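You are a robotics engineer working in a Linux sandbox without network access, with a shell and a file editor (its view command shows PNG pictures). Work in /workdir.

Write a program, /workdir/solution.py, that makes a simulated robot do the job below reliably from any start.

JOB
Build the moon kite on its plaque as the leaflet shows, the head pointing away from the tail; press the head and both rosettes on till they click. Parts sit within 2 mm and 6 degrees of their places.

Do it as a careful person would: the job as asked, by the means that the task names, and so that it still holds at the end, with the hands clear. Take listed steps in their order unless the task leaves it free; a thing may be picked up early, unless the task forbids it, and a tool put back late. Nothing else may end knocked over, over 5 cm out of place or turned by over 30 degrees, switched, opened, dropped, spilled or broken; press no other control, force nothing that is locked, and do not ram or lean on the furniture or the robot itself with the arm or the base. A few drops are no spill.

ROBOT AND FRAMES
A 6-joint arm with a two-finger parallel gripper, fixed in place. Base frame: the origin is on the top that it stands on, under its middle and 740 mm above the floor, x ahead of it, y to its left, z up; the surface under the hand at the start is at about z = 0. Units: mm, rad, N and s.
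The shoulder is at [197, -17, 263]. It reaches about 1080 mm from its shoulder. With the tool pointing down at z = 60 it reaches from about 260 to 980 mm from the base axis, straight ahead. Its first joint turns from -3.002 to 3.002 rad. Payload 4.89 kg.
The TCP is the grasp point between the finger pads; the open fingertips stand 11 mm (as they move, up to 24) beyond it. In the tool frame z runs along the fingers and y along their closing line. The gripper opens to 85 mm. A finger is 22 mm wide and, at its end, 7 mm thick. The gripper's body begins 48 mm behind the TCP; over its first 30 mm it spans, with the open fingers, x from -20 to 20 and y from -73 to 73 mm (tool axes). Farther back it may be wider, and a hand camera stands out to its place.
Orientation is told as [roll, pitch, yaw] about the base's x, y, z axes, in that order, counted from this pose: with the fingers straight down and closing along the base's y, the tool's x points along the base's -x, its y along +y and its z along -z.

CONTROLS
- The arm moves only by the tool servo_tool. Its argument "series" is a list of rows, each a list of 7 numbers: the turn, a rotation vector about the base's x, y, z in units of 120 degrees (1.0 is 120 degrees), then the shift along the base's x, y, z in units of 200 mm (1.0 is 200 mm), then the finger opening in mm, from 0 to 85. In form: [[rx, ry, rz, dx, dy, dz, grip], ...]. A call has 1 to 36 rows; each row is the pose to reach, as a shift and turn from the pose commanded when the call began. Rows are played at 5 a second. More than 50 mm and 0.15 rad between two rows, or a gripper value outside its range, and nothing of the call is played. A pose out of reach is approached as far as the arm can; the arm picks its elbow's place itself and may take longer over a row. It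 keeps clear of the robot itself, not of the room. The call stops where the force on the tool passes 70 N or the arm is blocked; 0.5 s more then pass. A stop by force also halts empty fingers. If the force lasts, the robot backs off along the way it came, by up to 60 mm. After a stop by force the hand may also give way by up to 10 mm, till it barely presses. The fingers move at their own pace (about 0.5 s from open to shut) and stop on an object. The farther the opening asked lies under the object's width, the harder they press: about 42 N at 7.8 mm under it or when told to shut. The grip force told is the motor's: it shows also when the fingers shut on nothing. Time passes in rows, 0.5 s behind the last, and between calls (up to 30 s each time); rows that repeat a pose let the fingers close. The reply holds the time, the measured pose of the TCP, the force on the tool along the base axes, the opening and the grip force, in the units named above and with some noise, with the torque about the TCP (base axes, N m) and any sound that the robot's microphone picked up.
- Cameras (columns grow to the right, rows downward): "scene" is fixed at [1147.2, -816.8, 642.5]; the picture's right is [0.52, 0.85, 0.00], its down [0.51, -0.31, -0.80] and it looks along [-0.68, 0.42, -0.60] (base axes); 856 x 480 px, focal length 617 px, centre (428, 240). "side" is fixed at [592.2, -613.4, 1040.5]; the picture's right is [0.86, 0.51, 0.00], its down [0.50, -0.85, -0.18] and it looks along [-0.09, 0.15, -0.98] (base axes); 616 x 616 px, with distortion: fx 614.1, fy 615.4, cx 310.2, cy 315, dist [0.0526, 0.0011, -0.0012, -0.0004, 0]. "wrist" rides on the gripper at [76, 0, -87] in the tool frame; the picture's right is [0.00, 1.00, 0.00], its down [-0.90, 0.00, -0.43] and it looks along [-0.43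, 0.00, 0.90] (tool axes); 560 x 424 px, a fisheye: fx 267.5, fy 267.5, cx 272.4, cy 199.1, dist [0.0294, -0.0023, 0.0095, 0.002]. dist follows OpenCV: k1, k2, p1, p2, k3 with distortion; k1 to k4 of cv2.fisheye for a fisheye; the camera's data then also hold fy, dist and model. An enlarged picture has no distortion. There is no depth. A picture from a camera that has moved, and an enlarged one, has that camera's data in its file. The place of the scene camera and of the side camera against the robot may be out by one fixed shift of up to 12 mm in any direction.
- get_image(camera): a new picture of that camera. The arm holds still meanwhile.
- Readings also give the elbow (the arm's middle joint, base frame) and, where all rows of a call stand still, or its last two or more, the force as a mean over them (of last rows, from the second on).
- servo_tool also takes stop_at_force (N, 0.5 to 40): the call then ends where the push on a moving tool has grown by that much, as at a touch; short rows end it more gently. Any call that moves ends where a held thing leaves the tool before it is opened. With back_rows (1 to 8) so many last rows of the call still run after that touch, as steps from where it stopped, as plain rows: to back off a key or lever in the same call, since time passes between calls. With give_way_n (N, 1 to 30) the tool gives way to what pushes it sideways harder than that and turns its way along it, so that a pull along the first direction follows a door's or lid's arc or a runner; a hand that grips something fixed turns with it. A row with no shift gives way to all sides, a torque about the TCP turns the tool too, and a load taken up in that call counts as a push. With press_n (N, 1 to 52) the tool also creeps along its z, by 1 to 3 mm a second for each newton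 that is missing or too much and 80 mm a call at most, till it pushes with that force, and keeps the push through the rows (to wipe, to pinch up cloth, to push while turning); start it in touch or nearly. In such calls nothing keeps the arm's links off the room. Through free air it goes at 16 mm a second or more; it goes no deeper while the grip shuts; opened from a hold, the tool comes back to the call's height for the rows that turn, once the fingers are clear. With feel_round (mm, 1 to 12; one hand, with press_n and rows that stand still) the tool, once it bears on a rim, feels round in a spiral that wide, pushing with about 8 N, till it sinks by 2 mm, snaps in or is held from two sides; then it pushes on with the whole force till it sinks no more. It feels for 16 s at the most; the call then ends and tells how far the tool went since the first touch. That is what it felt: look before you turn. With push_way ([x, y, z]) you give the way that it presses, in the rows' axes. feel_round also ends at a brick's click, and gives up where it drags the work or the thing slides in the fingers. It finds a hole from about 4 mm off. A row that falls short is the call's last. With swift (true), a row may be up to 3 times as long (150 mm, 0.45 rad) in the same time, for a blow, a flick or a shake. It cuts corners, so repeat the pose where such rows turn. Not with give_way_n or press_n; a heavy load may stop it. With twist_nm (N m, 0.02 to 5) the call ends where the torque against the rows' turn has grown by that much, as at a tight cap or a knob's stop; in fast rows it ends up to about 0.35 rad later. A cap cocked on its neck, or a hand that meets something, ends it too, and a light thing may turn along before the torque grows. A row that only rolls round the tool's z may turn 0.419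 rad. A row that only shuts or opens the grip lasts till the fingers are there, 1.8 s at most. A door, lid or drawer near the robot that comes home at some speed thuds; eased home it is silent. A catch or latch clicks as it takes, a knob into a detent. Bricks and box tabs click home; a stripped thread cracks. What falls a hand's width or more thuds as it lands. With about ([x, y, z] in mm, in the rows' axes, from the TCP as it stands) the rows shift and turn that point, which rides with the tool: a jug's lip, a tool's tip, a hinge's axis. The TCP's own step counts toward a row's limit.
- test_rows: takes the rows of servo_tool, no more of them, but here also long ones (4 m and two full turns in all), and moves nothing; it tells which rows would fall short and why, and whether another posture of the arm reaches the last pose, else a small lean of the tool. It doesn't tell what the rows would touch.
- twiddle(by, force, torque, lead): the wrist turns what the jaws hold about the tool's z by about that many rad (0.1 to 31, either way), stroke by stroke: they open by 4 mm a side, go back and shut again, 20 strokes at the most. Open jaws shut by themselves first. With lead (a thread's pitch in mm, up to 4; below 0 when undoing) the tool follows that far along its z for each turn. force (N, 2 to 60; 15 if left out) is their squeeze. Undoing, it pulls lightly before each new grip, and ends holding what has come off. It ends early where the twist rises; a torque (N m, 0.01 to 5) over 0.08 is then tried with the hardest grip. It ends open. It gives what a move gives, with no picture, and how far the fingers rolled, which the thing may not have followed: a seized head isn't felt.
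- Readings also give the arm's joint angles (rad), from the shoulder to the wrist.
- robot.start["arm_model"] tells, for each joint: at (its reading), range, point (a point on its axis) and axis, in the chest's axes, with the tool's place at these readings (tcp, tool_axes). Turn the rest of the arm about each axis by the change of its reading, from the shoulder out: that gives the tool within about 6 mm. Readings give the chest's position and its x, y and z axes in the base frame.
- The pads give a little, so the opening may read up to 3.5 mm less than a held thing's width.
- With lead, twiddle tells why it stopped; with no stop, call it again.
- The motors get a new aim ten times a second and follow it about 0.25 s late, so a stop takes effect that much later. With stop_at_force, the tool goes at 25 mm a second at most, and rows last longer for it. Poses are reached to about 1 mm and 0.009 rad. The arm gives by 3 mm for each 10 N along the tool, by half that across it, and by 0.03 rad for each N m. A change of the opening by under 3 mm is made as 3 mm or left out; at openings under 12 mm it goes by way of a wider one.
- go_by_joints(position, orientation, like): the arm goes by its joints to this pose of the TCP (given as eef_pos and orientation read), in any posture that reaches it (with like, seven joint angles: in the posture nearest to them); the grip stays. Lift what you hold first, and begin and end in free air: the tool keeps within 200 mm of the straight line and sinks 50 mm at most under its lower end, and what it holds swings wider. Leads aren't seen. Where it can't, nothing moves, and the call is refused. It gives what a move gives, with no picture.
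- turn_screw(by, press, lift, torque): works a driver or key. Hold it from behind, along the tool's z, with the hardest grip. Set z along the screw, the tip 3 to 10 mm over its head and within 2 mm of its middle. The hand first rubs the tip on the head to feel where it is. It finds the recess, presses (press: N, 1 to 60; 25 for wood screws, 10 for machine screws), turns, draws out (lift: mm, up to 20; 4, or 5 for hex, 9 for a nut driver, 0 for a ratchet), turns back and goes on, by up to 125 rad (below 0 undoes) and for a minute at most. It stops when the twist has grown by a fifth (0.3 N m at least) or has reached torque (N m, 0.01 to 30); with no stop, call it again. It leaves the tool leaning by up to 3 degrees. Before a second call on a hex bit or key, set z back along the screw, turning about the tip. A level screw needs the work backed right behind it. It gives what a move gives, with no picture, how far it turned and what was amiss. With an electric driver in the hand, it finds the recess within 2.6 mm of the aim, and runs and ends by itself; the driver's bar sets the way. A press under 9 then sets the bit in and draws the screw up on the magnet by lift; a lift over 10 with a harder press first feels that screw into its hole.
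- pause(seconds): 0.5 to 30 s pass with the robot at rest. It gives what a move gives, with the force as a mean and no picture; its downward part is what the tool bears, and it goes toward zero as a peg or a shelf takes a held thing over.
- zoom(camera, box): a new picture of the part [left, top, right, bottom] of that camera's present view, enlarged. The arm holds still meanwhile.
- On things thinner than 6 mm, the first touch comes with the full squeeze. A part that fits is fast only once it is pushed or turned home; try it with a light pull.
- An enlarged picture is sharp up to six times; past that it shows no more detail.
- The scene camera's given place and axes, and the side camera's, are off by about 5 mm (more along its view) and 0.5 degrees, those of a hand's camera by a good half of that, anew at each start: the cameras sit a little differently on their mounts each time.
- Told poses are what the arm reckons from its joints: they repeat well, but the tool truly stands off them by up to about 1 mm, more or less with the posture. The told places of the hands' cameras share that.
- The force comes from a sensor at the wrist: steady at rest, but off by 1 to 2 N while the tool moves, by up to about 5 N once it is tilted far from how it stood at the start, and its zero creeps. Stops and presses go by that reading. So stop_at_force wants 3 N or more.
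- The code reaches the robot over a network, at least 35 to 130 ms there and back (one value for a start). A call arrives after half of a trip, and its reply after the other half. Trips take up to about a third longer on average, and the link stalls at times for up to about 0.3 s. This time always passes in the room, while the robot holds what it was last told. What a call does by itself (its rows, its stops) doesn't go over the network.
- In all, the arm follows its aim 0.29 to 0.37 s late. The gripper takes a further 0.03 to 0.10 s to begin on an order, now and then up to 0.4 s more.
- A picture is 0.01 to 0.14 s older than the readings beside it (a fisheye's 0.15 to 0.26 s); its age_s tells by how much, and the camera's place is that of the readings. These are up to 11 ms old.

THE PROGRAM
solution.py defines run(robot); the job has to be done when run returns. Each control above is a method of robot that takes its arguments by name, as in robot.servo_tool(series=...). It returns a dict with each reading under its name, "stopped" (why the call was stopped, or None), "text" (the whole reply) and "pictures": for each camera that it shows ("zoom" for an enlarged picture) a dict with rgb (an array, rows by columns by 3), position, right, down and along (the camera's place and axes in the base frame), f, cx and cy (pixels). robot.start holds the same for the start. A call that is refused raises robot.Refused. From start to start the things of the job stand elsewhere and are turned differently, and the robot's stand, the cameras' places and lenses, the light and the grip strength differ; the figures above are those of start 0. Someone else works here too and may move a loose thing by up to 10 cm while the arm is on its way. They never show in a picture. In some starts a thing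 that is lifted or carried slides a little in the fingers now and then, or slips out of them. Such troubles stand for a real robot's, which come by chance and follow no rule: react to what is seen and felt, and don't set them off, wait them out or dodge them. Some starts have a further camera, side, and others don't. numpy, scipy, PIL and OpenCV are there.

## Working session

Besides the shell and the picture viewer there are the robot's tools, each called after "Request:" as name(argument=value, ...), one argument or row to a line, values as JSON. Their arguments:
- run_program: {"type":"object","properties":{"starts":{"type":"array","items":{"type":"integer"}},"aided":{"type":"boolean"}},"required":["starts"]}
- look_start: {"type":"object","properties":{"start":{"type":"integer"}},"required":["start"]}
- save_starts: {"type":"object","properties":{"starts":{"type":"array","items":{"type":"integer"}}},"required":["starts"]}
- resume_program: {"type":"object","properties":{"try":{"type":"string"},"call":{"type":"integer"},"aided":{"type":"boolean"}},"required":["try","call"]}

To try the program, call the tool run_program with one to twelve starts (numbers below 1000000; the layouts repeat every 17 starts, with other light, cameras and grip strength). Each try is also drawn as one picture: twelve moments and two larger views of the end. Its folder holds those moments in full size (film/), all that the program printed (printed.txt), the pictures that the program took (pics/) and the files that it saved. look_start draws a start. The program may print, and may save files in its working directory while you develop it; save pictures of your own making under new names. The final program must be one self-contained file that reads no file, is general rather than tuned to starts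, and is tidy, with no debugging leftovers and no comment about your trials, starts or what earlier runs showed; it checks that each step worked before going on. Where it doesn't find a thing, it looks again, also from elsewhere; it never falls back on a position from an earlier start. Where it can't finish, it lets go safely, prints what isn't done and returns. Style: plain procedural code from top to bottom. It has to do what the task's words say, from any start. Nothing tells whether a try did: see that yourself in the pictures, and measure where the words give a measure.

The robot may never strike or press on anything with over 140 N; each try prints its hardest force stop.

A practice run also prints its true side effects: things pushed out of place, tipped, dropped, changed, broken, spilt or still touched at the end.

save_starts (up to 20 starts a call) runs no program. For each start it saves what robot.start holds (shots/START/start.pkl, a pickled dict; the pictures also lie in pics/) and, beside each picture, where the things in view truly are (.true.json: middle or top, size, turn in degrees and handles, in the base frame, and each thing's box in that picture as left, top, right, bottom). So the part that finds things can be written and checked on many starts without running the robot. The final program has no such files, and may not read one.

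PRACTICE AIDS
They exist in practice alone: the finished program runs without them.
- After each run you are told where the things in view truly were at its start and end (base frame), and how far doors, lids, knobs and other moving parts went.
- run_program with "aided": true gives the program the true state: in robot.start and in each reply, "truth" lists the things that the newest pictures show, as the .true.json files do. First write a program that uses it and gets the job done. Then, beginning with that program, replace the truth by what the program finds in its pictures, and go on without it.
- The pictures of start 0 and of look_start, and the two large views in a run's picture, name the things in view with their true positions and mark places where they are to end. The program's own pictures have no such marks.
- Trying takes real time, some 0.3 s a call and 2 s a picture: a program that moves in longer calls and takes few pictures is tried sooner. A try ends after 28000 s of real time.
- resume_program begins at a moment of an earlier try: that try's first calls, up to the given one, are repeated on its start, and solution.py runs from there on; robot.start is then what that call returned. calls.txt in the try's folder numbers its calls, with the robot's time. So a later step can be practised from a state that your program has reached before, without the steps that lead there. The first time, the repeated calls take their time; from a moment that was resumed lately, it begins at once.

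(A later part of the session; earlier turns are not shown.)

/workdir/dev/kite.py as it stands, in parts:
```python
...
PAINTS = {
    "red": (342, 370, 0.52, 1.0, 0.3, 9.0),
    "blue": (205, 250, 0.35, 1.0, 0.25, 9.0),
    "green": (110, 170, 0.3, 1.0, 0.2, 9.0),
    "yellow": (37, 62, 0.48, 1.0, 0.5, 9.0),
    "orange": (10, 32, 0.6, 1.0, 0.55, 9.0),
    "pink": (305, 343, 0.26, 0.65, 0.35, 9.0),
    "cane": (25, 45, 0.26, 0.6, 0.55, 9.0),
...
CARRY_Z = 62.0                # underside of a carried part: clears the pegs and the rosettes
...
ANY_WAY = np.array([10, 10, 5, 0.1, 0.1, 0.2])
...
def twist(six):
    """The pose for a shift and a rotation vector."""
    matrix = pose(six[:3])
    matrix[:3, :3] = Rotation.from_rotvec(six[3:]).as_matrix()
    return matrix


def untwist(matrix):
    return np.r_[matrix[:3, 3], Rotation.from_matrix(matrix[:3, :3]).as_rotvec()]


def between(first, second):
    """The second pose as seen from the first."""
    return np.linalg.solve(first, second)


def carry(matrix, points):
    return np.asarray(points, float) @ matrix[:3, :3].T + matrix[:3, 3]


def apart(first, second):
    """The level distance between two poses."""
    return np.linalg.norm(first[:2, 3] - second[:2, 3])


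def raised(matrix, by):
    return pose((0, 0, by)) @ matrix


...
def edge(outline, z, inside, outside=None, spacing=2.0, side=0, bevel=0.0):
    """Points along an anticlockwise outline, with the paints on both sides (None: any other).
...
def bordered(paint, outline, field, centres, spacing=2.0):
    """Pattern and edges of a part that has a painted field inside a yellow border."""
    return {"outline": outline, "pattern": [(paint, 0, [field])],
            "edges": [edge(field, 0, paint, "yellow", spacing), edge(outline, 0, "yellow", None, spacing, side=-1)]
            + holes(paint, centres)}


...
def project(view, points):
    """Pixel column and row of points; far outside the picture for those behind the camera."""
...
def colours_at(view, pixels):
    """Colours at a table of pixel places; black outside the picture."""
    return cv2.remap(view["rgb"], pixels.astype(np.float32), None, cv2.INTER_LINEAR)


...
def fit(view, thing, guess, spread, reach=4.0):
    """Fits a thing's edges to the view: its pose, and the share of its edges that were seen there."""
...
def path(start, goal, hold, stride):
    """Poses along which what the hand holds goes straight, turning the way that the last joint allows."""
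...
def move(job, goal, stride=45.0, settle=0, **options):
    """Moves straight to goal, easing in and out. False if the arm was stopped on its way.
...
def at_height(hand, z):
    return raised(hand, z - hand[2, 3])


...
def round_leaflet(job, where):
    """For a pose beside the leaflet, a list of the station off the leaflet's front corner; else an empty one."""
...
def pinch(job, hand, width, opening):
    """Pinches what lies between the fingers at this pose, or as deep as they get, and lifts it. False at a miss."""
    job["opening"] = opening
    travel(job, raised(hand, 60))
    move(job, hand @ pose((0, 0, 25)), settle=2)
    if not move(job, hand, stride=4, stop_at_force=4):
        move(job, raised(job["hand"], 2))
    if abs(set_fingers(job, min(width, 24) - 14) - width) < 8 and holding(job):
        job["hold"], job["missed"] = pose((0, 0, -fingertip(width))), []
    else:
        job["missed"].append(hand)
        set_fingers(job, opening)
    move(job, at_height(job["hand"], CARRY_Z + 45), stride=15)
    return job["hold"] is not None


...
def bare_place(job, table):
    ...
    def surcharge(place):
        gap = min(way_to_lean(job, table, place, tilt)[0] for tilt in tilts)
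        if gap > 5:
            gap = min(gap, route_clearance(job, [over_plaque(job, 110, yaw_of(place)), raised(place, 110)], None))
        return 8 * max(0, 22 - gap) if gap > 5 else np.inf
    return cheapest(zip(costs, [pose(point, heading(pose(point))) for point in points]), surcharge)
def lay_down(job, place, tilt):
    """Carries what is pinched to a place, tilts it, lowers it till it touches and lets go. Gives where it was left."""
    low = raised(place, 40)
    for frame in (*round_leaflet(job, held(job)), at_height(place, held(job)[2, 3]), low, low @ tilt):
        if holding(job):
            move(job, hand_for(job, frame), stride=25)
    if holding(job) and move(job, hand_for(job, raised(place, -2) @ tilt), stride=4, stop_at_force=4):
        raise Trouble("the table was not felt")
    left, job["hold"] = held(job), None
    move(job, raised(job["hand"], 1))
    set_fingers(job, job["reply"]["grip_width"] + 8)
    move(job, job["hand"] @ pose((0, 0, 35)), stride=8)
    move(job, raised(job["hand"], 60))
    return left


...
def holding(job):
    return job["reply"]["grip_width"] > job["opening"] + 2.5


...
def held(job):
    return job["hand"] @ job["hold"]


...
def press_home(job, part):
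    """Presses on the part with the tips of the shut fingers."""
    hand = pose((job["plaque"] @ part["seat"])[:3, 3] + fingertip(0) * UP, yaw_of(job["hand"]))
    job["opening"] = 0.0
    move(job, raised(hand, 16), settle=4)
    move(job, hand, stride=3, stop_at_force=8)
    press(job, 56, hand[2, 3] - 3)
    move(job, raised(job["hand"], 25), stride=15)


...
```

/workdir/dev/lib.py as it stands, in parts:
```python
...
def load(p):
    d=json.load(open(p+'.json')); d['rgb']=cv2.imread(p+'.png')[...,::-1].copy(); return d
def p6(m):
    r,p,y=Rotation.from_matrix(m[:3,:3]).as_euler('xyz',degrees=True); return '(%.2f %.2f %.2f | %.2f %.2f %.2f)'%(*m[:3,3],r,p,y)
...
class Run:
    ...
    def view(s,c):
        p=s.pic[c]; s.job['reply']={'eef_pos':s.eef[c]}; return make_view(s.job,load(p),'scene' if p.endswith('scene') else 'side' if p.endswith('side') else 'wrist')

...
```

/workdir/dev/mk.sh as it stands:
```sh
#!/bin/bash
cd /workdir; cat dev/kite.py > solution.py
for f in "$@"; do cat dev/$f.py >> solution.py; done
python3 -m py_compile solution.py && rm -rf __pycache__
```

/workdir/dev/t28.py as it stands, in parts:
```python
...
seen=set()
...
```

```bash
cd /workdir; grep -n "fit#" runs/026_start215/log.txt | head -30; cat > dev/t47.py <<'EOF'
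import sys; sys.path.insert(0,'dev')
from lib import *
r=Run('runs/026_start215')
print(r.job['white'])
f=[f for f in r.fits if f['name']=='tail'][0]
print(f['call'],p6(f['pose']),f['share'])
v=r.view(f['call']); t=THINGS['tail']; w=f['pose']
e=t['edges'][0]
for d,name in ((1.1,'border'),(-2.5,'field')):
    p=project(v,carry(w,e['points']+d*e['normals']))
    c=colours_at(v,p[None]); hsv=cv2.cvtColor(c,cv2.COLOR_RGB2HSV)[0]
    print(name); print(np.c_[e['points'][:,:2],hsv][::8])
EOF
python3 dev/t47.py
```

```text
15:  fit#1 plaque (549.45 -334.77 -2.99 | -0.04 -0.21 -1.98) share 0.76 d [ 0.15  0.26 -2.99 -0.04 -0.21 -1.98] f418
33:  fit#2 tail (277.26 -323.46 23.78 | 1.05 0.27 2.70) share 0.48 d [-1.46 -1.06 -0.22  1.06  0.25 -1.31] f408
34:  fit#3 tail (277.28 -323.47 23.74 | 1.15 0.30 2.70) share 0.47 d [-6.58 -0.42 17.74  1.15  0.28 -1.3 ] f408
35:  fit#4 tail (277.26 -323.46 23.78 | 1.05 0.27 2.70) share 0.48 d [-1.46 -1.06 -0.22  1.06  0.25 -1.31] f408
36:  fit#5 tail (277.25 -323.46 23.82 | 0.98 0.27 2.70) share 0.48 d [  0.65   0.21 -12.18   0.98   0.26  -1.31] f408
37:  fit#6 tail (277.26 -323.46 23.84 | 0.96 0.27 2.70) share 0.49 d [  4.14  -1.39 -24.16   0.96   0.26  -1.31] f408
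39:  fit#7 tail (277.30 -323.46 23.77 | 1.46 0.47 2.77) share 0.36 d [-1.86 -1.24 -0.23  1.47  0.46 -1.23] f347
40:  fit#8 tail (277.31 -323.46 23.67 | 1.61 0.49 2.78) share 0.36 d [-6.57 -0.41 17.67  1.61  0.48 -1.22] f347
41:  fit#9 tail (277.30 -323.46 23.77 | 1.46 0.47 2.77) share 0.36 d [-1.86 -1.24 -0.23  1.47  0.46 -1.23] f347
42:  fit#10 tail (277.29 -323.46 23.82 | 1.38 0.47 2.77) share 0.36 d [ -1.78   0.54 -12.18   1.38   0.46  -1.24] f347
43:  fit#11 tail (277.28 -323.46 23.90 | 1.23 0.50 2.76) share 0.36 d [  4.07  -1.34 -24.1    1.24   0.49  -1.24] f347
60:  fit#12 tail (277.16 -323.36 23.59 | 1.07 0.12 2.63) share 0.48 d [-1.98 -1.17 -0.41  1.07  0.1  -1.37] f408
61:  fit#13 tail (277.16 -323.37 23.54 | 1.17 0.09 2.63) share 0.49 d [-6.4  -0.22 17.54  1.17  0.08 -1.38] f408
62:  fit#14 tail (277.16 -323.36 23.59 | 1.07 0.12 2.63) share 0.48 d [-1.98 -1.17 -0.41  1.07  0.1  -1.37] f408
63:  fit#15 tail (277.15 -323.36 23.62 | 1.03 0.08 2.62) share 0.49 d [  0.34   0.13 -12.38   1.03   0.07  -1.38] f408
64:  fit#16 tail (277.18 -323.36 23.67 | 0.94 0.19 2.65) share 0.48 d [  3.84  -1.52 -24.33   0.94   0.18  -1.35] f408
66:  fit#17 tail (277.25 -323.32 23.52 | 1.39 0.47 2.76) share 0.36 d [-1.66 -1.16 -0.48  1.39  0.46 -1.25] f347
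67:  fit#18 tail (277.25 -323.32 23.45 | 1.48 0.48 2.76) share 0.36 d [-5.86 -0.1  17.45  1.48  0.47 -1.25] f347
68:  fit#19 tail (277.25 -323.32 23.52 | 1.39 0.47 2.76) share 0.36 d [-1.66 -1.16 -0.48  1.39  0.46 -1.25] f347
69:  fit#20 tail (277.22 -323.31 23.55 | 1.33 0.44 2.75) share 0.36 d [  0.5    0.27 -12.45   1.33   0.43  -1.26] f347
70:  fit#21 tail (277.22 -323.31 23.56 | 1.32 0.45 2.75) share 0.36 d [  4.19  -1.31 -24.44   1.33   0.43  -1.26] f347
87:  fit#22 tail (277.20 -323.28 23.73 | 1.19 0.21 2.64) share 0.49 d [-2.06 -1.13 -0.27  1.19  0.2  -1.37] f408
88:  fit#23 tail (277.21 -323.28 23.70 | 1.25 0.23 2.64) share 0.49 d [-6.15 -0.26 17.7   1.26  0.21 -1.36] f408
89:  fit#24 tail (277.20 -323.28 23.73 | 1.19 0.21 2.64) share 0.49 d [-2.06 -1.13 -0.27  1.19  0.2  -1.37] f408
90:  fit#25 tail (277.20 -323.26 23.80 | 1.06 0.24 2.65) share 0.47 d [  0.33   0.22 -12.2    1.07   0.23  -1.35] f408
91:  fit#26 tail (277.20 -323.27 23.81 | 1.07 0.25 2.65) share 0.48 d [  3.83  -1.47 -24.19   1.08   0.24  -1.35] f408
93:  fit#27 tail (277.19 -323.27 23.88 | 1.13 0.41 2.72) share 0.38 d [-1.93 -1.03 -0.12  1.14  0.4  -1.28] f347
94:  fit#28 tail (277.21 -323.27 23.81 | 1.22 0.42 2.73) share 0.38 d [-5.83 -0.17 17.81  1.23  0.41 -1.27] f347
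95:  fit#29 tail (277.19 -323.27 23.88 | 1.13 0.41 2.72) share 0.38 d [-1.93 -1.03 -0.12  1.14  0.4  -1.28] f347
96:  fit#30 tail (277.19 -323.27 23.92 | 1.06 0.42 2.72) share 0.39 d [ -1.52   0.66 -12.08   1.06   0.41  -1.28] f347
{'wrist': array([230., 214., 188.])}
18 (277.26 -323.46 23.78 | 1.05 0.27 2.70) 0.48
border
[[-89.66  63.86  45.87   0.56   0.9 ]
 [-87.55  47.97  46.48   0.57   0.93]
 [-82.58  32.76  46.74   0.58   0.97]
 [-75.    18.67  46.81   0.56   0.98]
 [-65.06   6.14  46.88   0.55   0.99]
 [-53.03  -4.42  47.14   0.54   0.98]
 [-39.33 -12.68  46.85   0.51   1.01]
 [-24.37 -18.38  46.74   0.51   1.03]
 [ -8.65 -21.33  47.55   0.51   1.  ]
 [  7.36 -21.44  45.88   0.5    0.99]
 [ 23.12 -18.72  46.48   0.48   0.99]
 [ 38.16 -13.24  46.67   0.49   0.99]
 [ 51.98  -5.18  45.     0.44   0.99]
 [ 64.15   5.21  46.77   0.43   0.98]
 [ 74.29  17.59  46.66   0.45   0.98]
 [ 82.05  31.58  47.61   0.49   1.  ]
 [ 87.22  46.72  45.93   0.46   0.98]
 [ 89.49  62.57  45.54   0.49   0.97]
 [ 80.74  54.54  46.12   0.57   0.96]
 [ 68.69  44.    46.48   0.56   0.97]
 [ 55.28  35.25  45.31   0.55   0.96]
 [ 40.78  28.47  46.76   0.55   0.95]
 [ 25.47  23.79  45.67   0.57   0.95]
 [  9.65  21.31  46.4    0.57   0.95]
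 [ -6.36  21.08  45.71   0.57   0.93]
 [-22.24  23.1   45.63   0.58   0.94]
 [-37.68  27.33  47.27   0.57   0.96]
 [-52.38  33.69  46.39   0.58   0.95]
 [-66.03  42.05  46.07   0.58   0.93]
 [-78.38  52.23  45.42   0.58   0.91]
 [-89.16  64.07  46.33   0.61   0.89]]
field
[[-89.66  63.86  45.25   0.51   0.86]
 [-87.55  47.97 225.35   0.66   0.69]
 [-82.58  32.76 213.93   0.05   1.01]
 [-75.    18.67 224.2    0.65   0.73]
 [-65.06   6.14 225.67   0.64   0.74]
 [-53.03  -4.42 224.88   0.62   0.76]
 [-39.33 -12.68 225.57   0.62   0.75]
 [-24.37 -18.38 224.72   0.62   0.77]
 [ -8.65 -21.33 226.13   0.61   0.74]
 [  7.36 -21.44 225.83   0.6    0.75]
 [ 23.12 -18.72 224.85   0.6    0.77]
 [ 38.16 -13.24 225.05   0.62   0.75]
 [ 51.98  -5.18 224.85   0.61   0.75]
 [ 64.15   5.21 225.8    0.63   0.76]
 [ 74.29  17.59 225.95   0.63   0.76]
 [ 82.05  31.58 225.75   0.49   0.62]
 [ 87.22  46.72 224.05   0.68   0.73]
 [ 89.49  62.57  46.81   0.54   0.99]
 [ 80.74  54.54 225.63   0.67   0.74]
 [ 68.69  44.   224.99   0.67   0.72]
 [ 55.28  35.25 220.68   0.16   0.94]
 [ 40.78  28.47 224.89   0.65   0.7 ]
 [ 25.47  23.79 225.14   0.65   0.7 ]
 [  9.65  21.31 225.58   0.63   0.71]
 [ -6.36  21.08 224.3    0.65   0.71]
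 [-22.24  23.1  224.75   0.65   0.69]
 [-37.68  27.33 224.86   0.67   0.71]
 [-52.38  33.69 225.32   0.65   0.71]
 [-66.03  42.05 225.01   0.66   0.68]
 [-78.38  52.23 223.84   0.67   0.68]
 [-89.16  64.07  45.37   0.45   0.87]]
```

```bash
cd /workdir; ls runs | tail -60 | tr '\n' ' '; cat > dev/t48.py <<'EOF'
import sys; sys.path.insert(0,'dev')
from lib import *
for d in sorted(glob.glob('runs/02[56]_*')+glob.glob('runs/012_*')):
    try: r=Run(d)
    except Exception as e: print(d,'skip',e); continue
    out=[]
    B=[]
    for f in r.fits:
        if f['name'] in('tail','wing','waist','head') and f['share']>0.35:
            v=r.view(f['call']); t=THINGS[f['name']]; e=t['edges'][0]
            p=project(v,carry(f['pose'],e['points']+1.1*e['normals']))
            c=colours_at(v,p[None]); hsv=cv2.cvtColor(c,cv2.COLOR_RGB2HSV)[0]
            ok=(hsv[:,0]>30)&(hsv[:,0]<70)&(hsv[:,1]>0.2)&(hsv[:,2]>0.3)
            if ok.sum()>30: h=hsv[ok]; B.append((np.percentile(h[:,0],10),np.percentile(h[:,1]*np.maximum(h[:,2],1),25)))
            if len(B)>25: break
    B=np.array(B)
    f=r.fits[0]; v=r.view(f['call'])
    pts=np.c_[np.zeros(60),np.linspace(-60,70,60),np.full(60,30)]
    hsv=cv2.cvtColor(colours_at(v,project(v,carry(r.plaque,pts))[None]),cv2.COLOR_RGB2HSV)[0]
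    print(d,'border hue10 min %.0f sat25 min %.2f med %.2f'%(B[:,0].min(),B[:,1].min(),np.median(B[:,1])),'cane',np.median(hsv,0),'min share',min(f['share'] for f in r.fits), 'white',r.job['white']['wrist'])
EOF
python3 dev/t48.py
```

```text
017_start114 017_start115 017_start116 017_start122 018_start119 018_start120 018_start121 018_start123 018_start124 018_start125 018_start127 018_start130 019_start119 019_start120 019_start121 019_start123 019_start124 019_start125 019_start127 019_start130 020_start100 020_start101 020_start103 020_start105 020_start106 020_start110 020_start113 020_start117 021_start113 022_start113 023_start113 024_start100 024_start105 024_start107 024_start110 024_start113 024_start125 025_start200 025_start201 025_start202 025_start203 025_start204 025_start205 025_start206 025_start207 025_start208 025_start209 025_start210 025_start211 026_start207 026_start212 026_start214 026_start215 026_start216 026_start217 026_start218 026_start219 026_start220 026_start221 026_start222 runs/012_start100 border hue10 min 43 sat25 min 0.51 med 0.58 cane [32.51  0.37  0.92] min share 0.11 white [185. 180. 163.]
runs/012_start101 border hue10 min 38 sat25 min 0.38 med 0.61 cane [31.56  0.38  0.92] min share 0.11 white [151. 148. 132.]
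runs/012_start102 border hue10 min 32 sat25 min 0.38 med 0.49 cane [32.01  0.36  0.87] min share 0.11 white [165. 160. 148.]
runs/012_start103 border hue10 min 31 sat25 min 0.36 med 0.44 cane [33.64  0.38  0.82] min share 0.2 white [191. 182. 161.]
runs/012_start104 border hue10 min 37 sat25 min 0.32 med 0.40 cane [33.66  0.38  0.97] min share 0.22 white [181. 170. 153.]
runs/012_start105 border hue10 min 35 sat25 min 0.47 med 0.60 cane [33.5   0.37  0.89] min share 0.02 white [172. 171. 159.]
runs/012_start106 border hue10 min 31 sat25 min 0.27 med 0.43 cane [33.3   0.36  0.83] min share 0.12 white [199. 182. 169.]
runs/012_start107 border hue10 min 30 sat25 min 0.25 med 0.49 cane [33.67  0.38  0.99] min share 0.16 white [204. 192. 171.]
runs/012_start108 border hue10 min 34 sat25 min 0.46 med 0.60 cane [32.71  0.38  0.95] min share 0.18 white [166. 159. 148.]
runs/012_start109 border hue10 min 32 sat25 min 0.30 med 0.44 cane [33.53  0.36  0.99] min share 0.12 white [175. 166. 152.]
runs/012_start110 border hue10 min 42 sat25 min 0.55 med 0.66 cane [32.12  0.39  0.87] min share 0.13 white [158. 155. 138.]
runs/012_start111 border hue10 min 43 sat25 min 0.55 med 0.67 cane [32.99  0.37  0.95] min share 0.13 white [178. 175. 159.]
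runs/025_start200 border hue10 min 44 sat25 min 0.58 med 0.66 cane [34.79  0.41  0.8 ] min share 0.18 white [189. 180. 157.]
runs/025_start201 border hue10 min 35 sat25 min 0.48 med 0.55 cane [33.51  0.37  0.93] min share 0.13 white [182. 171. 153.]
runs/025_start202 border hue10 min 43 sat25 min 0.57 med 0.62 cane [33.09  0.39  0.85] min share 0.11 white [179. 171. 154.]
runs/025_start203 border hue10 min 32 sat25 min 0.38 med 0.58 cane [34.23  0.37  0.92] min share 0.12 white [190. 172. 153.]
runs/025_start204 border hue10 min 41 sat25 min 0.43 med 0.58 cane [33.71  0.39  0.88] min share 0.13 white [183. 167. 146.]
runs/025_start205 border hue10 min 31 sat25 min 0.24 med 0.41 cane [33.2   0.36  0.88] min share 0.17 white [230. 221. 200.]
runs/025_start206 border hue10 min 32 sat25 min 0.38 med 0.55 cane [33.59  0.38  0.8 ] min share 0.13 white [252. 226. 199.]
runs/025_start207 border hue10 min 36 sat25 min 0.36 med 0.59 cane [33.08  0.36  0.97] min share 0.11 white [211. 207. 191.]
runs/025_start208 border hue10 min 31 sat25 min 0.33 med 0.43 cane [33.48  0.37  0.89] min share 0.12 white [201. 184. 168.]
runs/025_start209 border hue10 min 32 sat25 min 0.38 med 0.52 cane [32.56  0.38  0.83] min share 0.12 white [195. 184. 162.]
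runs/025_start210 border hue10 min 41 sat25 min 0.49 med 0.62 cane [32.95  0.38  0.95] min share 0.01 white [168. 163. 155.]
runs/025_start211 border hue10 min 33 sat25 min 0.31 med 0.48 cane [34.7   0.41  0.9 ] min share 0.05 white [179.5 172.  156. ]
runs/026_start207 border hue10 min 33 sat25 min 0.35 med 0.59 cane [33.78  0.36  0.97] min share 0.02 white [212. 207. 192.]
runs/026_start212 border hue10 min 31 sat25 min 0.34 med 0.58 cane [32.57  0.39  0.85] min share 0.13 white [169. 159. 141.]
runs/026_start214 border hue10 min 40 sat25 min 0.54 med 0.62 cane [33.39  0.36  0.95] min share 0.14 white [205. 205. 188.]
runs/026_start215 border hue10 min 45 sat25 min 0.44 med 0.49 cane [34.09  0.36  0.88] min share 0.13 white [230. 214. 188.]
runs/026_start216 border hue10 min 32 sat25 min 0.36 med 0.61 cane [33.14  0.38  0.9 ] min share 0.17 white [168. 154. 134.]
runs/026_start217 border hue10 min 39 sat25 min 0.47 med 0.60 cane [33.47  0.36  0.87] min share 0.19 white [191. 183. 168.]
runs/026_start218 border hue10 min 31 sat25 min 0.39 med 0.55 cane [31.82  0.39  0.92] min share 0.13 white [167. 148. 126.]
runs/026_start219 border hue10 min 41 sat25 min 0.42 med 0.60 cane [32.73  0.39  0.83] min share 0.11 white [157. 147. 129.]
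runs/026_start220 border hue10 min 36 sat25 min 0.46 med 0.60 cane [33.2   0.36  0.95] min share 0.12 white [173. 159. 141.]
runs/026_start221 border hue10 min 38 sat25 min 0.52 med 0.59 cane [33.37  0.38  0.86] min share 0.14 white [164. 157. 143.]
runs/026_start222 border hue10 min 31 sat25 min 0.24 med 0.37 cane [33.6   0.38  0.93] min share 0.2 white [187. 180. 164.]
```

```bash
cd /workdir; cat > dev/t49.py <<'EOF'
import sys; sys.path.insert(0,'dev')
from lib import *
import kite, copy
kite.PAINTS['gold']=(39,62,0.3,1.0,0.5,9.0)
def loose(t):
    t=dict(t); t['edges']=[dict(e,inside='gold' if e['inside']=='yellow' else e['inside'],outside='gold' if e['outside']=='yellow' else e['outside']) for e in t['edges']]; return t
rows=[]
for d in sorted(glob.glob('runs/02[56]_*')+glob.glob('runs/012_*'))[int(sys.argv[1])::2]:
    r=Run(d); seen=set()
    for f in r.fits:
        if f['name']=='plaque' or (f['call'],f['name']) in seen: continue
        seen.add((f['call'],f['name']))
        v=r.view(f['call']); t=THINGS[f['name']]
        g=f['pose']@twist(np.array([0.7,-0.6,0.5,0,0,0.01]))
        a,sa=fit(v,t,g,ANY_WAY,3); b,sb=fit(v,loose(t),g,ANY_WAY,3)
        e=untwist(between(a,b))
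        rows.append((d,f['n'],f['name'],f['ctx'],f['share'],sa,sb,e))
pickle.dump(rows,open('/tmp/rows%s.pkl'%sys.argv[1],'wb'))
EOF
(python3 dev/t49.py 0 & python3 dev/t49.py 1; wait); cat > dev/t50.py <<'EOF'
import pickle,numpy as np
np.set_printoptions(suppress=True,precision=2,linewidth=200)
rows=pickle.load(open('/tmp/rows0.pkl','rb'))+pickle.load(open('/tmp/rows1.pkl','rb'))
for n in ('tail','wing','waist','rosette','bow','head'):
  for c in ('examine','see_in_hand','inspect'):
    R=[r for r in rows if r[2]==n and r[3]==c and r[4]>0.3]
    if not R: continue
    a=np.array([r[5] for r in R]); b=np.array([r[6] for r in R]); e=np.array([r[7] for r in R])*[1,1,1,57,57,57]
    print('%-8s %-12s n%3d old min/10/50 %s new %s  |d|95 %s max %s'%(n,c,len(R),np.percentile(a,[0,10,50]),np.percentile(b,[0,10,50]),np.percentile(abs(e),95,axis=0),abs(e).max(0)))
print([(r[0][5:],r[1],r[2],r[3],r[4],round(r[5],2),round(r[6],2)) for r in rows if r[4]<=0.3 and r[6]>0.3])
print('worse',[(r[0][5:],r[1],r[2],r[3],round(r[5],2),round(r[6],2)) for r in rows if r[6]<r[5]-0.05])
EOF
python3 dev/t50.py
```

```text
tail     examine      n 88 old min/10/50 [0.36 0.73 0.87] new [0.78 0.83 0.91]  |d|95 [0.05 0.02 0.28 0.21 0.31 0.06] max [0.1  0.05 0.47 0.6  0.57 0.12]
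tail     see_in_hand  n 70 old min/10/50 [0.57 0.64 0.7 ] new [0.65 0.69 0.73]  |d|95 [0.01 0.01 0.02 0.11 0.06 0.01] max [0.02 0.01 0.05 0.21 0.08 0.01]
tail     inspect      n 37 old min/10/50 [0.77 0.8  0.85] new [0.78 0.8  0.86]  |d|95 [0.01 0.   0.   0.08 0.   0.01] max [0.02 0.   0.   0.1  0.01 0.02]
wing     examine      n 74 old min/10/50 [0.84 0.86 0.89] new [0.66 0.84 0.88]  |d|95 [0.03 0.03 0.18 0.56 0.05 0.01] max [0.23 0.1  0.41 2.22 0.34 0.04]
wing     see_in_hand  n 80 old min/10/50 [0.71 0.73 0.78] new [0.7  0.74 0.78]  |d|95 [0.   0.01 0.   0.07 0.01 0.01] max [0.01 0.01 0.01 0.1  0.01 0.01]
wing     inspect      n 35 old min/10/50 [0.7  0.78 0.8 ] new [0.7  0.78 0.8 ]  |d|95 [0.02 0.01 0.04 0.23 0.03 0.01] max [0.05 0.02 0.05 0.31 0.04 0.01]
waist    examine      n 76 old min/10/50 [0.76 0.91 0.92] new [0.75 0.9  0.92]  |d|95 [0.   0.   0.01 0.03 0.01 0.  ] max [0.05 0.05 0.12 0.1  0.1  0.05]
waist    see_in_hand  n 70 old min/10/50 [0.7  0.71 0.78] new [0.7  0.71 0.78]  |d|95 [0.01 0.   0.02 0.06 0.02 0.01] max [0.01 0.   0.03 0.08 0.03 0.01]
waist    inspect      n 35 old min/10/50 [0.72 0.78 0.81] new [0.72 0.78 0.81]  |d|95 [0.   0.   0.01 0.02 0.01 0.  ] max [0.   0.   0.01 0.02 0.01 0.  ]
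rosette  examine      n194 old min/10/50 [0.3  0.5  0.96] new [0.3  0.5  0.96]  |d|95 [0. 0. 0. 0. 0. 0.] max [0.02 0.05 0.05 0.05 0.17 0.36]
rosette  see_in_hand  n133 old min/10/50 [0.65 0.78 0.83] new [0.65 0.78 0.83]  |d|95 [0. 0. 0. 0. 0. 0.] max [0.   0.02 0.01 0.02 0.03 0.12]
rosette  inspect      n 67 old min/10/50 [0.85 0.88 0.95] new [0.85 0.88 0.95]  |d|95 [0. 0. 0. 0. 0. 0.] max [0. 0. 0. 0. 0. 0.]
bow      examine      n 66 old min/10/50 [0.84 0.9  0.94] new [0.71 0.82 0.9 ]  |d|95 [0.02 0.01 0.09 0.29 0.04 0.02] max [0.04 0.02 0.13 0.34 0.05 0.02]
bow      see_in_hand  n 75 old min/10/50 [0.6  0.64 0.68] new [0.63 0.65 0.69]  |d|95 [0.03 0.01 0.08 0.45 0.12 0.03] max [0.05 0.02 0.11 0.94 0.17 0.04]
bow      inspect      n 32 old min/10/50 [0.82 0.86 0.92] new [0.88 0.91 0.93]  |d|95 [0.11 0.01 0.12 0.19 0.06 0.02] max [0.16 0.01 0.24 0.22 0.06 0.02]
head     examine      n 60 old min/10/50 [0.94 0.95 0.95] new [0.94 0.95 0.95]  |d|95 [0.01 0.01 0.03 0.04 0.04 0.01] max [0.01 0.01 0.03 0.04 0.07 0.01]
head     see_in_hand  n 76 old min/10/50 [0.51 0.6  0.76] new [0.51 0.6  0.75]  |d|95 [0.05 0.08 0.12 0.14 0.1  0.06] max [0.16 0.44 0.71 0.78 0.32 0.33]
head     inspect      n 41 old min/10/50 [0.69 0.76 0.81] new [0.69 0.76 0.81]  |d|95 [0.01 0.03 0.07 0.09 0.06 0.02] max [0.02 0.04 0.1  0.1  0.08 0.03]
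[('026_start207', 73, 'head', 'examine', 0.1, np.float64(0.35), np.float64(0.38)), ('026_start207', 77, 'head', 'examine', 0.03, np.float64(0.36), np.float64(0.36)), ('012_start105', 49, 'head', 'examine', 0.02, np.float64(0.47), np.float64(0.46)), ('026_start215', 86, 'head', 'examine', 0.26, np.float64(0.96), np.float64(0.82))]
worse [('012_start100', 37, 'bow', 'examine', np.float64(0.94), np.float64(0.87)), ('012_start102', 37, 'bow', 'examine', np.float64(0.91), np.float64(0.85)), ('012_start110', 38, 'bow', 'examine', np.float64(0.94), np.float64(0.88)), ('012_start110', 39, 'bow', 'examine', np.float64(0.95), np.float64(0.87)), ('025_start204', 37, 'bow', 'examine', np.float64(0.91), np.float64(0.86)), ('025_start210', 37, 'bow', 'examine', np.float64(0.95), np.float64(0.85)), ('026_start207', 9, 'wing', 'examine', np.float64(0.84), np.float64(0.68)), ('026_start207', 64, 'bow', 'examine', np.float64(0.91), np.float64(0.71)), ('026_start207', 65, 'bow', 'examine', np.float64(0.95), np.float64(0.85)), ('026_start220', 37, 'bow', 'examine', np.float64(0.89), np.float64(0.83)), ('012_start105', 11, 'wing', 'examine', np.float64(0.89), np.float64(0.75)), ('012_start105', 39, 'bow', 'examine', np.float64(0.92), np.float64(0.81)), ('012_start105', 40, 'bow', 'examine', np.float64(0.94), np.float64(0.87)), ('012_start109', 39, 'bow', 'examine', np.float64(0.91), np.float64(0.82)), ('025_start201', 37, 'bow', 'examine', np.float64(0.95), np.float64(0.87)), ('025_start207', 9, 'wing', 'examine', np.float64(0.84), np.float64(0.66)), ('025_start209', 37, 'bow', 'examine', np.float64(0.89), np.float64(0.74)), ('025_start209', 38, 'bow', 'examine', np.float64(0.94), np.float64(0.86)), ('025_start211', 61, 'bow', 'examine', np.float64(0.91), np.float64(0.77)), ('025_start211',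 62, 'bow', 'examine', np.float64(0.95), np.float64(0.88)), ('026_start212', 9, 'wing', 'examine', np.float64(0.86), np.float64(0.81)), ('026_start212', 40, 'bow', 'examine', np.float64(0.87), np.float64(0.74)), ('026_start212', 41, 'bow', 'examine', np.float64(0.9), np.float64(0.84)), ('026_start215', 49, 'wing', 'examine', np.float64(0.86), np.float64(0.8)), ('026_start215', 86, 'head', 'examine', np.float64(0.96), np.float64(0.82)), ('026_start217', 39, 'bow', 'examine', np.float64(0.95), np.float64(0.88)), ('026_start219', 37, 'bow', 'examine', np.float64(0.87), np.float64(0.75)), ('026_start219', 38, 'bow', 'examine', np.float64(0.92), np.float64(0.86)), ('026_start221', 39, 'bow', 'examine', np.float64(0.93), np.float64(0.86)), ('026_start221', 40, 'bow', 'examine', np.float64(0.94), np.float64(0.87))]
```

```bash
cd /workdir; sed -i "s/inside='gold' if e\['inside'\]=='yellow' else e\['inside'\],//" dev/t49.py; grep -n "def loose" -A1 dev/t49.py; (python3 dev/t49.py 0 & python3 dev/t49.py 1; wait); python3 dev/t50.py
```

```text
5:def loose(t):
6-    t=dict(t); t['edges']=[dict(e,outside='gold' if e['outside']=='yellow' else e['outside']) for e in t['edges']]; return t
tail     examine      n 88 old min/10/50 [0.36 0.73 0.87] new [0.74 0.83 0.89]  |d|95 [0.03 0.02 0.28 0.21 0.15 0.06] max [0.15 0.05 0.51 0.58 0.2  0.12]
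tail     see_in_hand  n 70 old min/10/50 [0.57 0.64 0.7 ] new [0.62 0.66 0.71]  |d|95 [0.01 0.   0.01 0.13 0.06 0.01] max [0.01 0.01 0.04 0.2  0.12 0.01]
tail     inspect      n 37 old min/10/50 [0.77 0.8  0.85] new [0.77 0.8  0.86]  |d|95 [0.01 0.   0.   0.01 0.01 0.  ] max [0.01 0.   0.   0.03 0.01 0.01]
wing     examine      n 74 old min/10/50 [0.84 0.86 0.89] new [0.78 0.86 0.89]  |d|95 [0.01 0.01 0.01 0.06 0.01 0.  ] max [0.03 0.02 0.06 0.19 0.04 0.01]
wing     see_in_hand  n 80 old min/10/50 [0.71 0.73 0.78] new [0.7  0.74 0.78]  |d|95 [0.   0.01 0.   0.06 0.01 0.  ] max [0.01 0.01 0.01 0.09 0.01 0.01]
wing     inspect      n 35 old min/10/50 [0.7  0.78 0.8 ] new [0.7  0.78 0.8 ]  |d|95 [0. 0. 0. 0. 0. 0.] max [0. 0. 0. 0. 0. 0.]
waist    examine      n 76 old min/10/50 [0.76 0.91 0.92] new [0.76 0.91 0.92]  |d|95 [0. 0. 0. 0. 0. 0.] max [0.   0.   0.   0.01 0.   0.  ]
waist    see_in_hand  n 70 old min/10/50 [0.7  0.71 0.78] new [0.7  0.71 0.78]  |d|95 [0. 0. 0. 0. 0. 0.] max [0. 0. 0. 0. 0. 0.]
waist    inspect      n 35 old min/10/50 [0.72 0.78 0.81] new [0.72 0.78 0.81]  |d|95 [0. 0. 0. 0. 0. 0.] max [0. 0. 0. 0. 0. 0.]
rosette  examine      n194 old min/10/50 [0.3  0.5  0.96] new [0.3  0.5  0.96]  |d|95 [0. 0. 0. 0. 0. 0.] max [0. 0. 0. 0. 0. 0.]
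rosette  see_in_hand  n133 old min/10/50 [0.65 0.78 0.83] new [0.65 0.78 0.83]  |d|95 [0. 0. 0. 0. 0. 0.] max [0. 0. 0. 0. 0. 0.]
rosette  inspect      n 67 old min/10/50 [0.85 0.88 0.95] new [0.85 0.88 0.95]  |d|95 [0. 0. 0. 0. 0. 0.] max [0. 0. 0. 0. 0. 0.]
bow      examine      n 66 old min/10/50 [0.84 0.9  0.94] new [0.84 0.9  0.94]  |d|95 [0. 0. 0. 0. 0. 0.] max [0. 0. 0. 0. 0. 0.]
bow      see_in_hand  n 75 old min/10/50 [0.6  0.64 0.68] new [0.6  0.64 0.68]  |d|95 [0. 0. 0. 0. 0. 0.] max [0. 0. 0. 0. 0. 0.]
bow      inspect      n 32 old min/10/50 [0.82 0.86 0.92] new [0.82 0.86 0.92]  |d|95 [0. 0. 0. 0. 0. 0.] max [0. 0. 0. 0. 0. 0.]
head     examine      n 60 old min/10/50 [0.94 0.95 0.95] new [0.94 0.95 0.95]  |d|95 [0.01 0.01 0.03 0.04 0.04 0.01] max [0.01 0.01 0.03 0.04 0.07 0.01]
head     see_in_hand  n 76 old min/10/50 [0.51 0.6  0.76] new [0.51 0.59 0.75]  |d|95 [0.03 0.04 0.07 0.1  0.04 0.03] max [0.04 0.06 0.1  0.14 0.06 0.06]
head     inspect      n 41 old min/10/50 [0.69 0.76 0.81] new [0.69 0.76 0.81]  |d|95 [0.01 0.03 0.07 0.08 0.06 0.03] max [0.02 0.04 0.09 0.1  0.08 0.03]
[('026_start207', 73, 'head', 'examine', 0.1, np.float64(0.35), np.float64(0.35)), ('026_start207', 77, 'head', 'examine', 0.03, np.float64(0.36), np.float64(0.37)), ('012_start105', 49, 'head', 'examine', 0.02, np.float64(0.47), np.float64(0.45)), ('026_start215', 86, 'head', 'examine', 0.26, np.float64(0.96), np.float64(0.95))]
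worse [('026_start207', 9, 'wing', 'examine', np.float64(0.84), np.float64(0.78)), ('025_start207', 9, 'wing', 'examine', np.float64(0.84), np.float64(0.78))]
```

```bash
cd /workdir; python3 - <<'EOF'
s=open('dev/kite.py').read()
def rep(a,b):
    global s
    assert s.count(a)==1,(a,s.count(a))
    s=s.replace(a,b)
rep('''    "yellow": (37, 62, 0.48, 1.0, 0.5, 9.0),
''','''    "yellow": (37, 62, 0.48, 1.0, 0.5, 9.0),
    "border": (39, 62, 0.3, 1.0, 0.5, 9.0),
''')
rep('''edge(field, 0, paint, "yellow", spacing)''','''edge(field, 0, paint, "border", spacing)''')
rep('''    move(job, at_height(job["hand"], CARRY_Z + 45), stride=15)
    return job["hold"] is not None''','''    move(job, raised(job["hand"], 25), stride=15)
    return job["hold"] is not None''')
rep('''    low = raised(place, 40)
    for frame in (*round_leaflet(job, held(job)), at_height(place, held(job)[2, 3]), low, low @ tilt):
        if holding(job):
''','''    low = raised(place, 40)
    start = at_height(held(job), low[2, 3] if apart(held(job), place) < 45 else CARRY_Z + 20)
    for frame in (start, *round_leaflet(job, start), at_height(place, start[2, 3]), low, low @ tilt):
        if holding(job) and not np.allclose(frame, held(job), atol=0.02):
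''')
rep('''        return 8 * max(0, 22 - gap) if gap > 5 else np.inf''','''        return 8 * max(0, 22 - gap) + 25 * max(0, 10 - gap) if gap > 5 else np.inf''')
open('dev/kite.py','w').write(s)
EOF
grep -l bare_place dev/t*.py; cat $(grep -l bare_place dev/t*.py | tail -1); cat dev/drop.py; cat dev/debug.py
```

```text
dev/t21.py
from lib import *
import time
ims=[]
for d in sorted(glob.glob('runs/012_start*'))+sorted(glob.glob('runs/014_start*'))[:5]:
    r=Run(d); i=min(k for k,l in enumerate(r.L) if l.startswith('> survey'))
    cs=[int(re.match(r'\s+c(\d+)',l)[1]) for l in r.L[i:i+14] if 'get_image' in l and 'wrist' in l][:3]
    vs=[r.view(c) for c in cs]; job=dict(r.job,survey=vs,margin=0,leaflet=find_leaflet(vs,r.plaque))
    t=time.time(); table=room_round(vs,r.plaque[:2,3],420,0,'grey',speck=9); p=bare_place(job,table); t=time.time()-t
    g=plan_grid(r.plaque[:2,3],420,0,3)
    im=np.clip(np.max([colours_at(v,project(v,g)) for v in vs],0)[...,::-1]*170,0,255).astype(np.uint8)
    c=(p[:2,3]-r.plaque[:2,3])/3+140; cv2.circle(im,tuple(int(a) for a in c),30,(0,0,255),1); [cv2.line(im,tuple(int(a) for a in c),tuple(int(a) for a in c+70*(way_to_lean(job,table,p,T)[1]@T)[:2,2]),k,2) for T,k in ((pose(pitch=STROKE[1]),(0,0,255)),(pose(roll=ROLL),(255,0,0)))]
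    ims.append(im[::-1]); print(d[-3:],p[:2,3].round(),'%.1f'%t,round(clearance(job,raised(p,40))),end='; ')
ims+=[0*ims[0]]*3
cv2.imwrite('v/sheet.png',np.vstack([np.hstack(ims[i:i+5]) for i in range(0,20,5)]))


# ======== experiment: drop parts on the way ========
_DROPS={'rosette':2,'head':2}; _left={}; _rng=None; _story=[]
TRIES=12
_carry_to=carry_to
def carry_to(job, part, place):
    global _rng
    if _rng is None: _rng=np.random.default_rng(int(abs(job['plaque'][0,3])*1000))
    key=id(part); _left.setdefault(key,_DROPS.get(part['name'].split()[0],0))
    if _left[key]>0 and holding(job) and apart(held(job),place)>8:
        _left[key]-=1
        first,last=carry_route(job,part,held(job),place)[:2]
        move(job,hand_for(job,first),stride=25)
        poses=path(job['hand'],hand_for(job,last),job['hold'],25)
        k=int(_rng.integers(max(0,len(poses)-9),len(poses))); poses=(poses+[poses[-1]]*3)[:k+3]
        wide=job['reply']['grip_width']+10
        play(job,poses,[job['opening']]*k+[wide]*3); job['opening']=wide
        set_fingers(job,wide)
        at=between(job['plaque'],poses[k]@job['hold'])[:2,3]; _log('DROP',part['name'],at); return False
    return _carry_to(job,part,place)
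_run2=run
def run(robot):
    try: _run2(robot)
    except Exception: print(_tb.format_exc())
    out=[]
    for l in open('log.txt'):
        if l.startswith('DROP'): out.append(' |'+l[5]+l[l.index('['):].strip().replace('  ',' '))
        elif l.startswith('> put_right'): out.append('R')
        elif l.startswith('> slide_clear'): out.append('d')
        elif l.startswith('> survey'): out.append('s')
        elif l.startswith('< pinch'): out.append('p' if 'True' in l else 'x')
        elif l.startswith('< grasp'): out.append('g' if 'True' in l else 'X')
        elif l.startswith('< look_down None'): out.append('?')
        elif l.startswith('< put_on True'): out.append('+')
        elif 'left the tool' in l: out.append('~')
        elif 'its limit' in l or 'blocked' in l: out.append('!')
    print(''.join(out))


# ======== development instrumentation ========
import pickle as _pk, time as _tm, traceback as _tb
np.set_printoptions(suppress=True, precision=2, linewidth=200)
_LOG=open('log.txt','w'); _N=[0,0]
def _log(*a): print(*a,file=_LOG,flush=True)
def _p6(m): 
    r,p,y=Rotation.from_matrix(m[:3,:3]).as_euler('xyz',degrees=True); return '(%.2f %.2f %.2f | %.2f %.2f %.2f)'%(*m[:3,3],r,p,y)
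_fit=fit
def fit(view,thing,guess,spread,reach=4.0):
    name=thing.get('name','plaque').split()[0]; w,s=_fit(view,thing,guess,spread,reach); _N[0]+=1
    _log('  fit#%d'%_N[0],name,_p6(w),'share %.2f'%s,'d',untwist(between(guess,w))*[1,1,1,57.3,57.3,57.3],'f%.0f'%view['f'])
    im=np.clip(view['rgb'][...,::-1]*170,0,255).astype(np.uint8).copy()
    for l in thing['edges']:
        for p in project(view,carry(w,l['points'])): cv2.circle(im,tuple(int(a*16) for a in p),10,(0,0,255),-1,cv2.LINE_AA,4)
    for p in project(view,carry(w,find_edges(view,thing,w,.4)[0])): cv2.circle(im,tuple(int(a*16) for a in p),14,(0,255,0),-1,cv2.LINE_AA,4)
    cv2.putText(im,'%d %s %.2f'%(_N[0],name,s),(5,20),0,.6,(255,255,0),2)
    cv2.imwrite('fit%03d.jpg'%_N[0],im)
    return w,s
def _trace(n,show=lambda r:r):
    f=globals()[n]
    def g(*a,**k):
        _log('>',n,*['%s %s'%(x['name'].split()[0],tuple(int(v) for v in x['seat'][:3,3])) for x in a if isinstance(x,dict) and 'seat' in x]); t=_tm.process_time(); r=f(*a,**k)
        def sh(x): return _p6(x) if isinstance(x,np.ndarray) and x.shape==(4,4) else [sh(y) for y in x] if isinstance(x,(list,tuple)) else '..' if isinstance(x,dict) or isinstance(x,np.ndarray) and x.size>16 else round(float(x),2) if isinstance(x,float) else x
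        _log('<',n,sh(r),'cpu %.1f'%(_tm.process_time()-t)); return r
    globals()[n]=g
for _n in ('find_leaflet','calibrate','sightings','examine','grasp','fetch','track_plaque','off_seat','see_in_hand','press','line_up','put_on','inspect','survey','press_home','straighten','put_right','look_down','shows_print','plan_pinch','pinch','bare_place','lay_down','locate_plaque','slide_clear','set_down'):
    if _n in globals(): _trace(_n)
class _Rob:
    def __init__(s,r): s._r=r; s.start=r.start; s.Refused=r.Refused
    def __getattr__(s,n):
        f=getattr(s._r,n)
        def g(**k):
            r=f(**k); _N[1]+=1
            if 'eef_pos' in r:
                extra=[l for l in r['text'].split('\n') if not l.startswith(('time_s','eef_pos','orientation','ft_force','torque','grip_','joint','elbow','chest','mean force','stopped in'))]
                _log('  c%d'%_N[1],n,len(k.get('series',[])),{a:b for a,b in k.items() if a!='series'} or '','t%.0f'%r['time_s'],r['eef_pos'],r['orientation'],'F',r['ft_force'],'STOP '+str(r['stopped'])[:170 if 'limit' in str(r['stopped']) else 60] if r['stopped'] else '','g',r['grip_width'],r['grip_force'],' | '.join(e[:150] for e in extra))
            else: _log('  c%d'%_N[1],n,k)
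            return r
        return g
_run=run
_cal=calibrate
def calibrate(job,views):
    r=_cal(job,views); _log('mount error',untwist(job['mount_error'])*[1,1,1,57.3,57.3,57.3],'plaque',_p6(job['plaque'])); return r
def run(robot):
    _run(_Rob(robot))
    _LOG.flush(); L=open('log.txt').read()
    print('n: fetch %d, put_on False %d, descents %d, survey %d, press_home %d, snaps %d, stops %d, leant %d, lost %d'%(L.count('> fetch'),L.count('< put_on False'),L.count("'stop_at_force': 8"),L.count('> survey'),L.count('> press_home'),L.count('snap'),L.count('STOP'),L.count('leant'),L.count('track_plaque False')), set(l.split('heard:')[1].split('|')[0] for l in L.split('\n') if 'heard:' in l))
```

```bash
cd /workdir; dev/mk.sh debug drop
```

```text
(no output)
```

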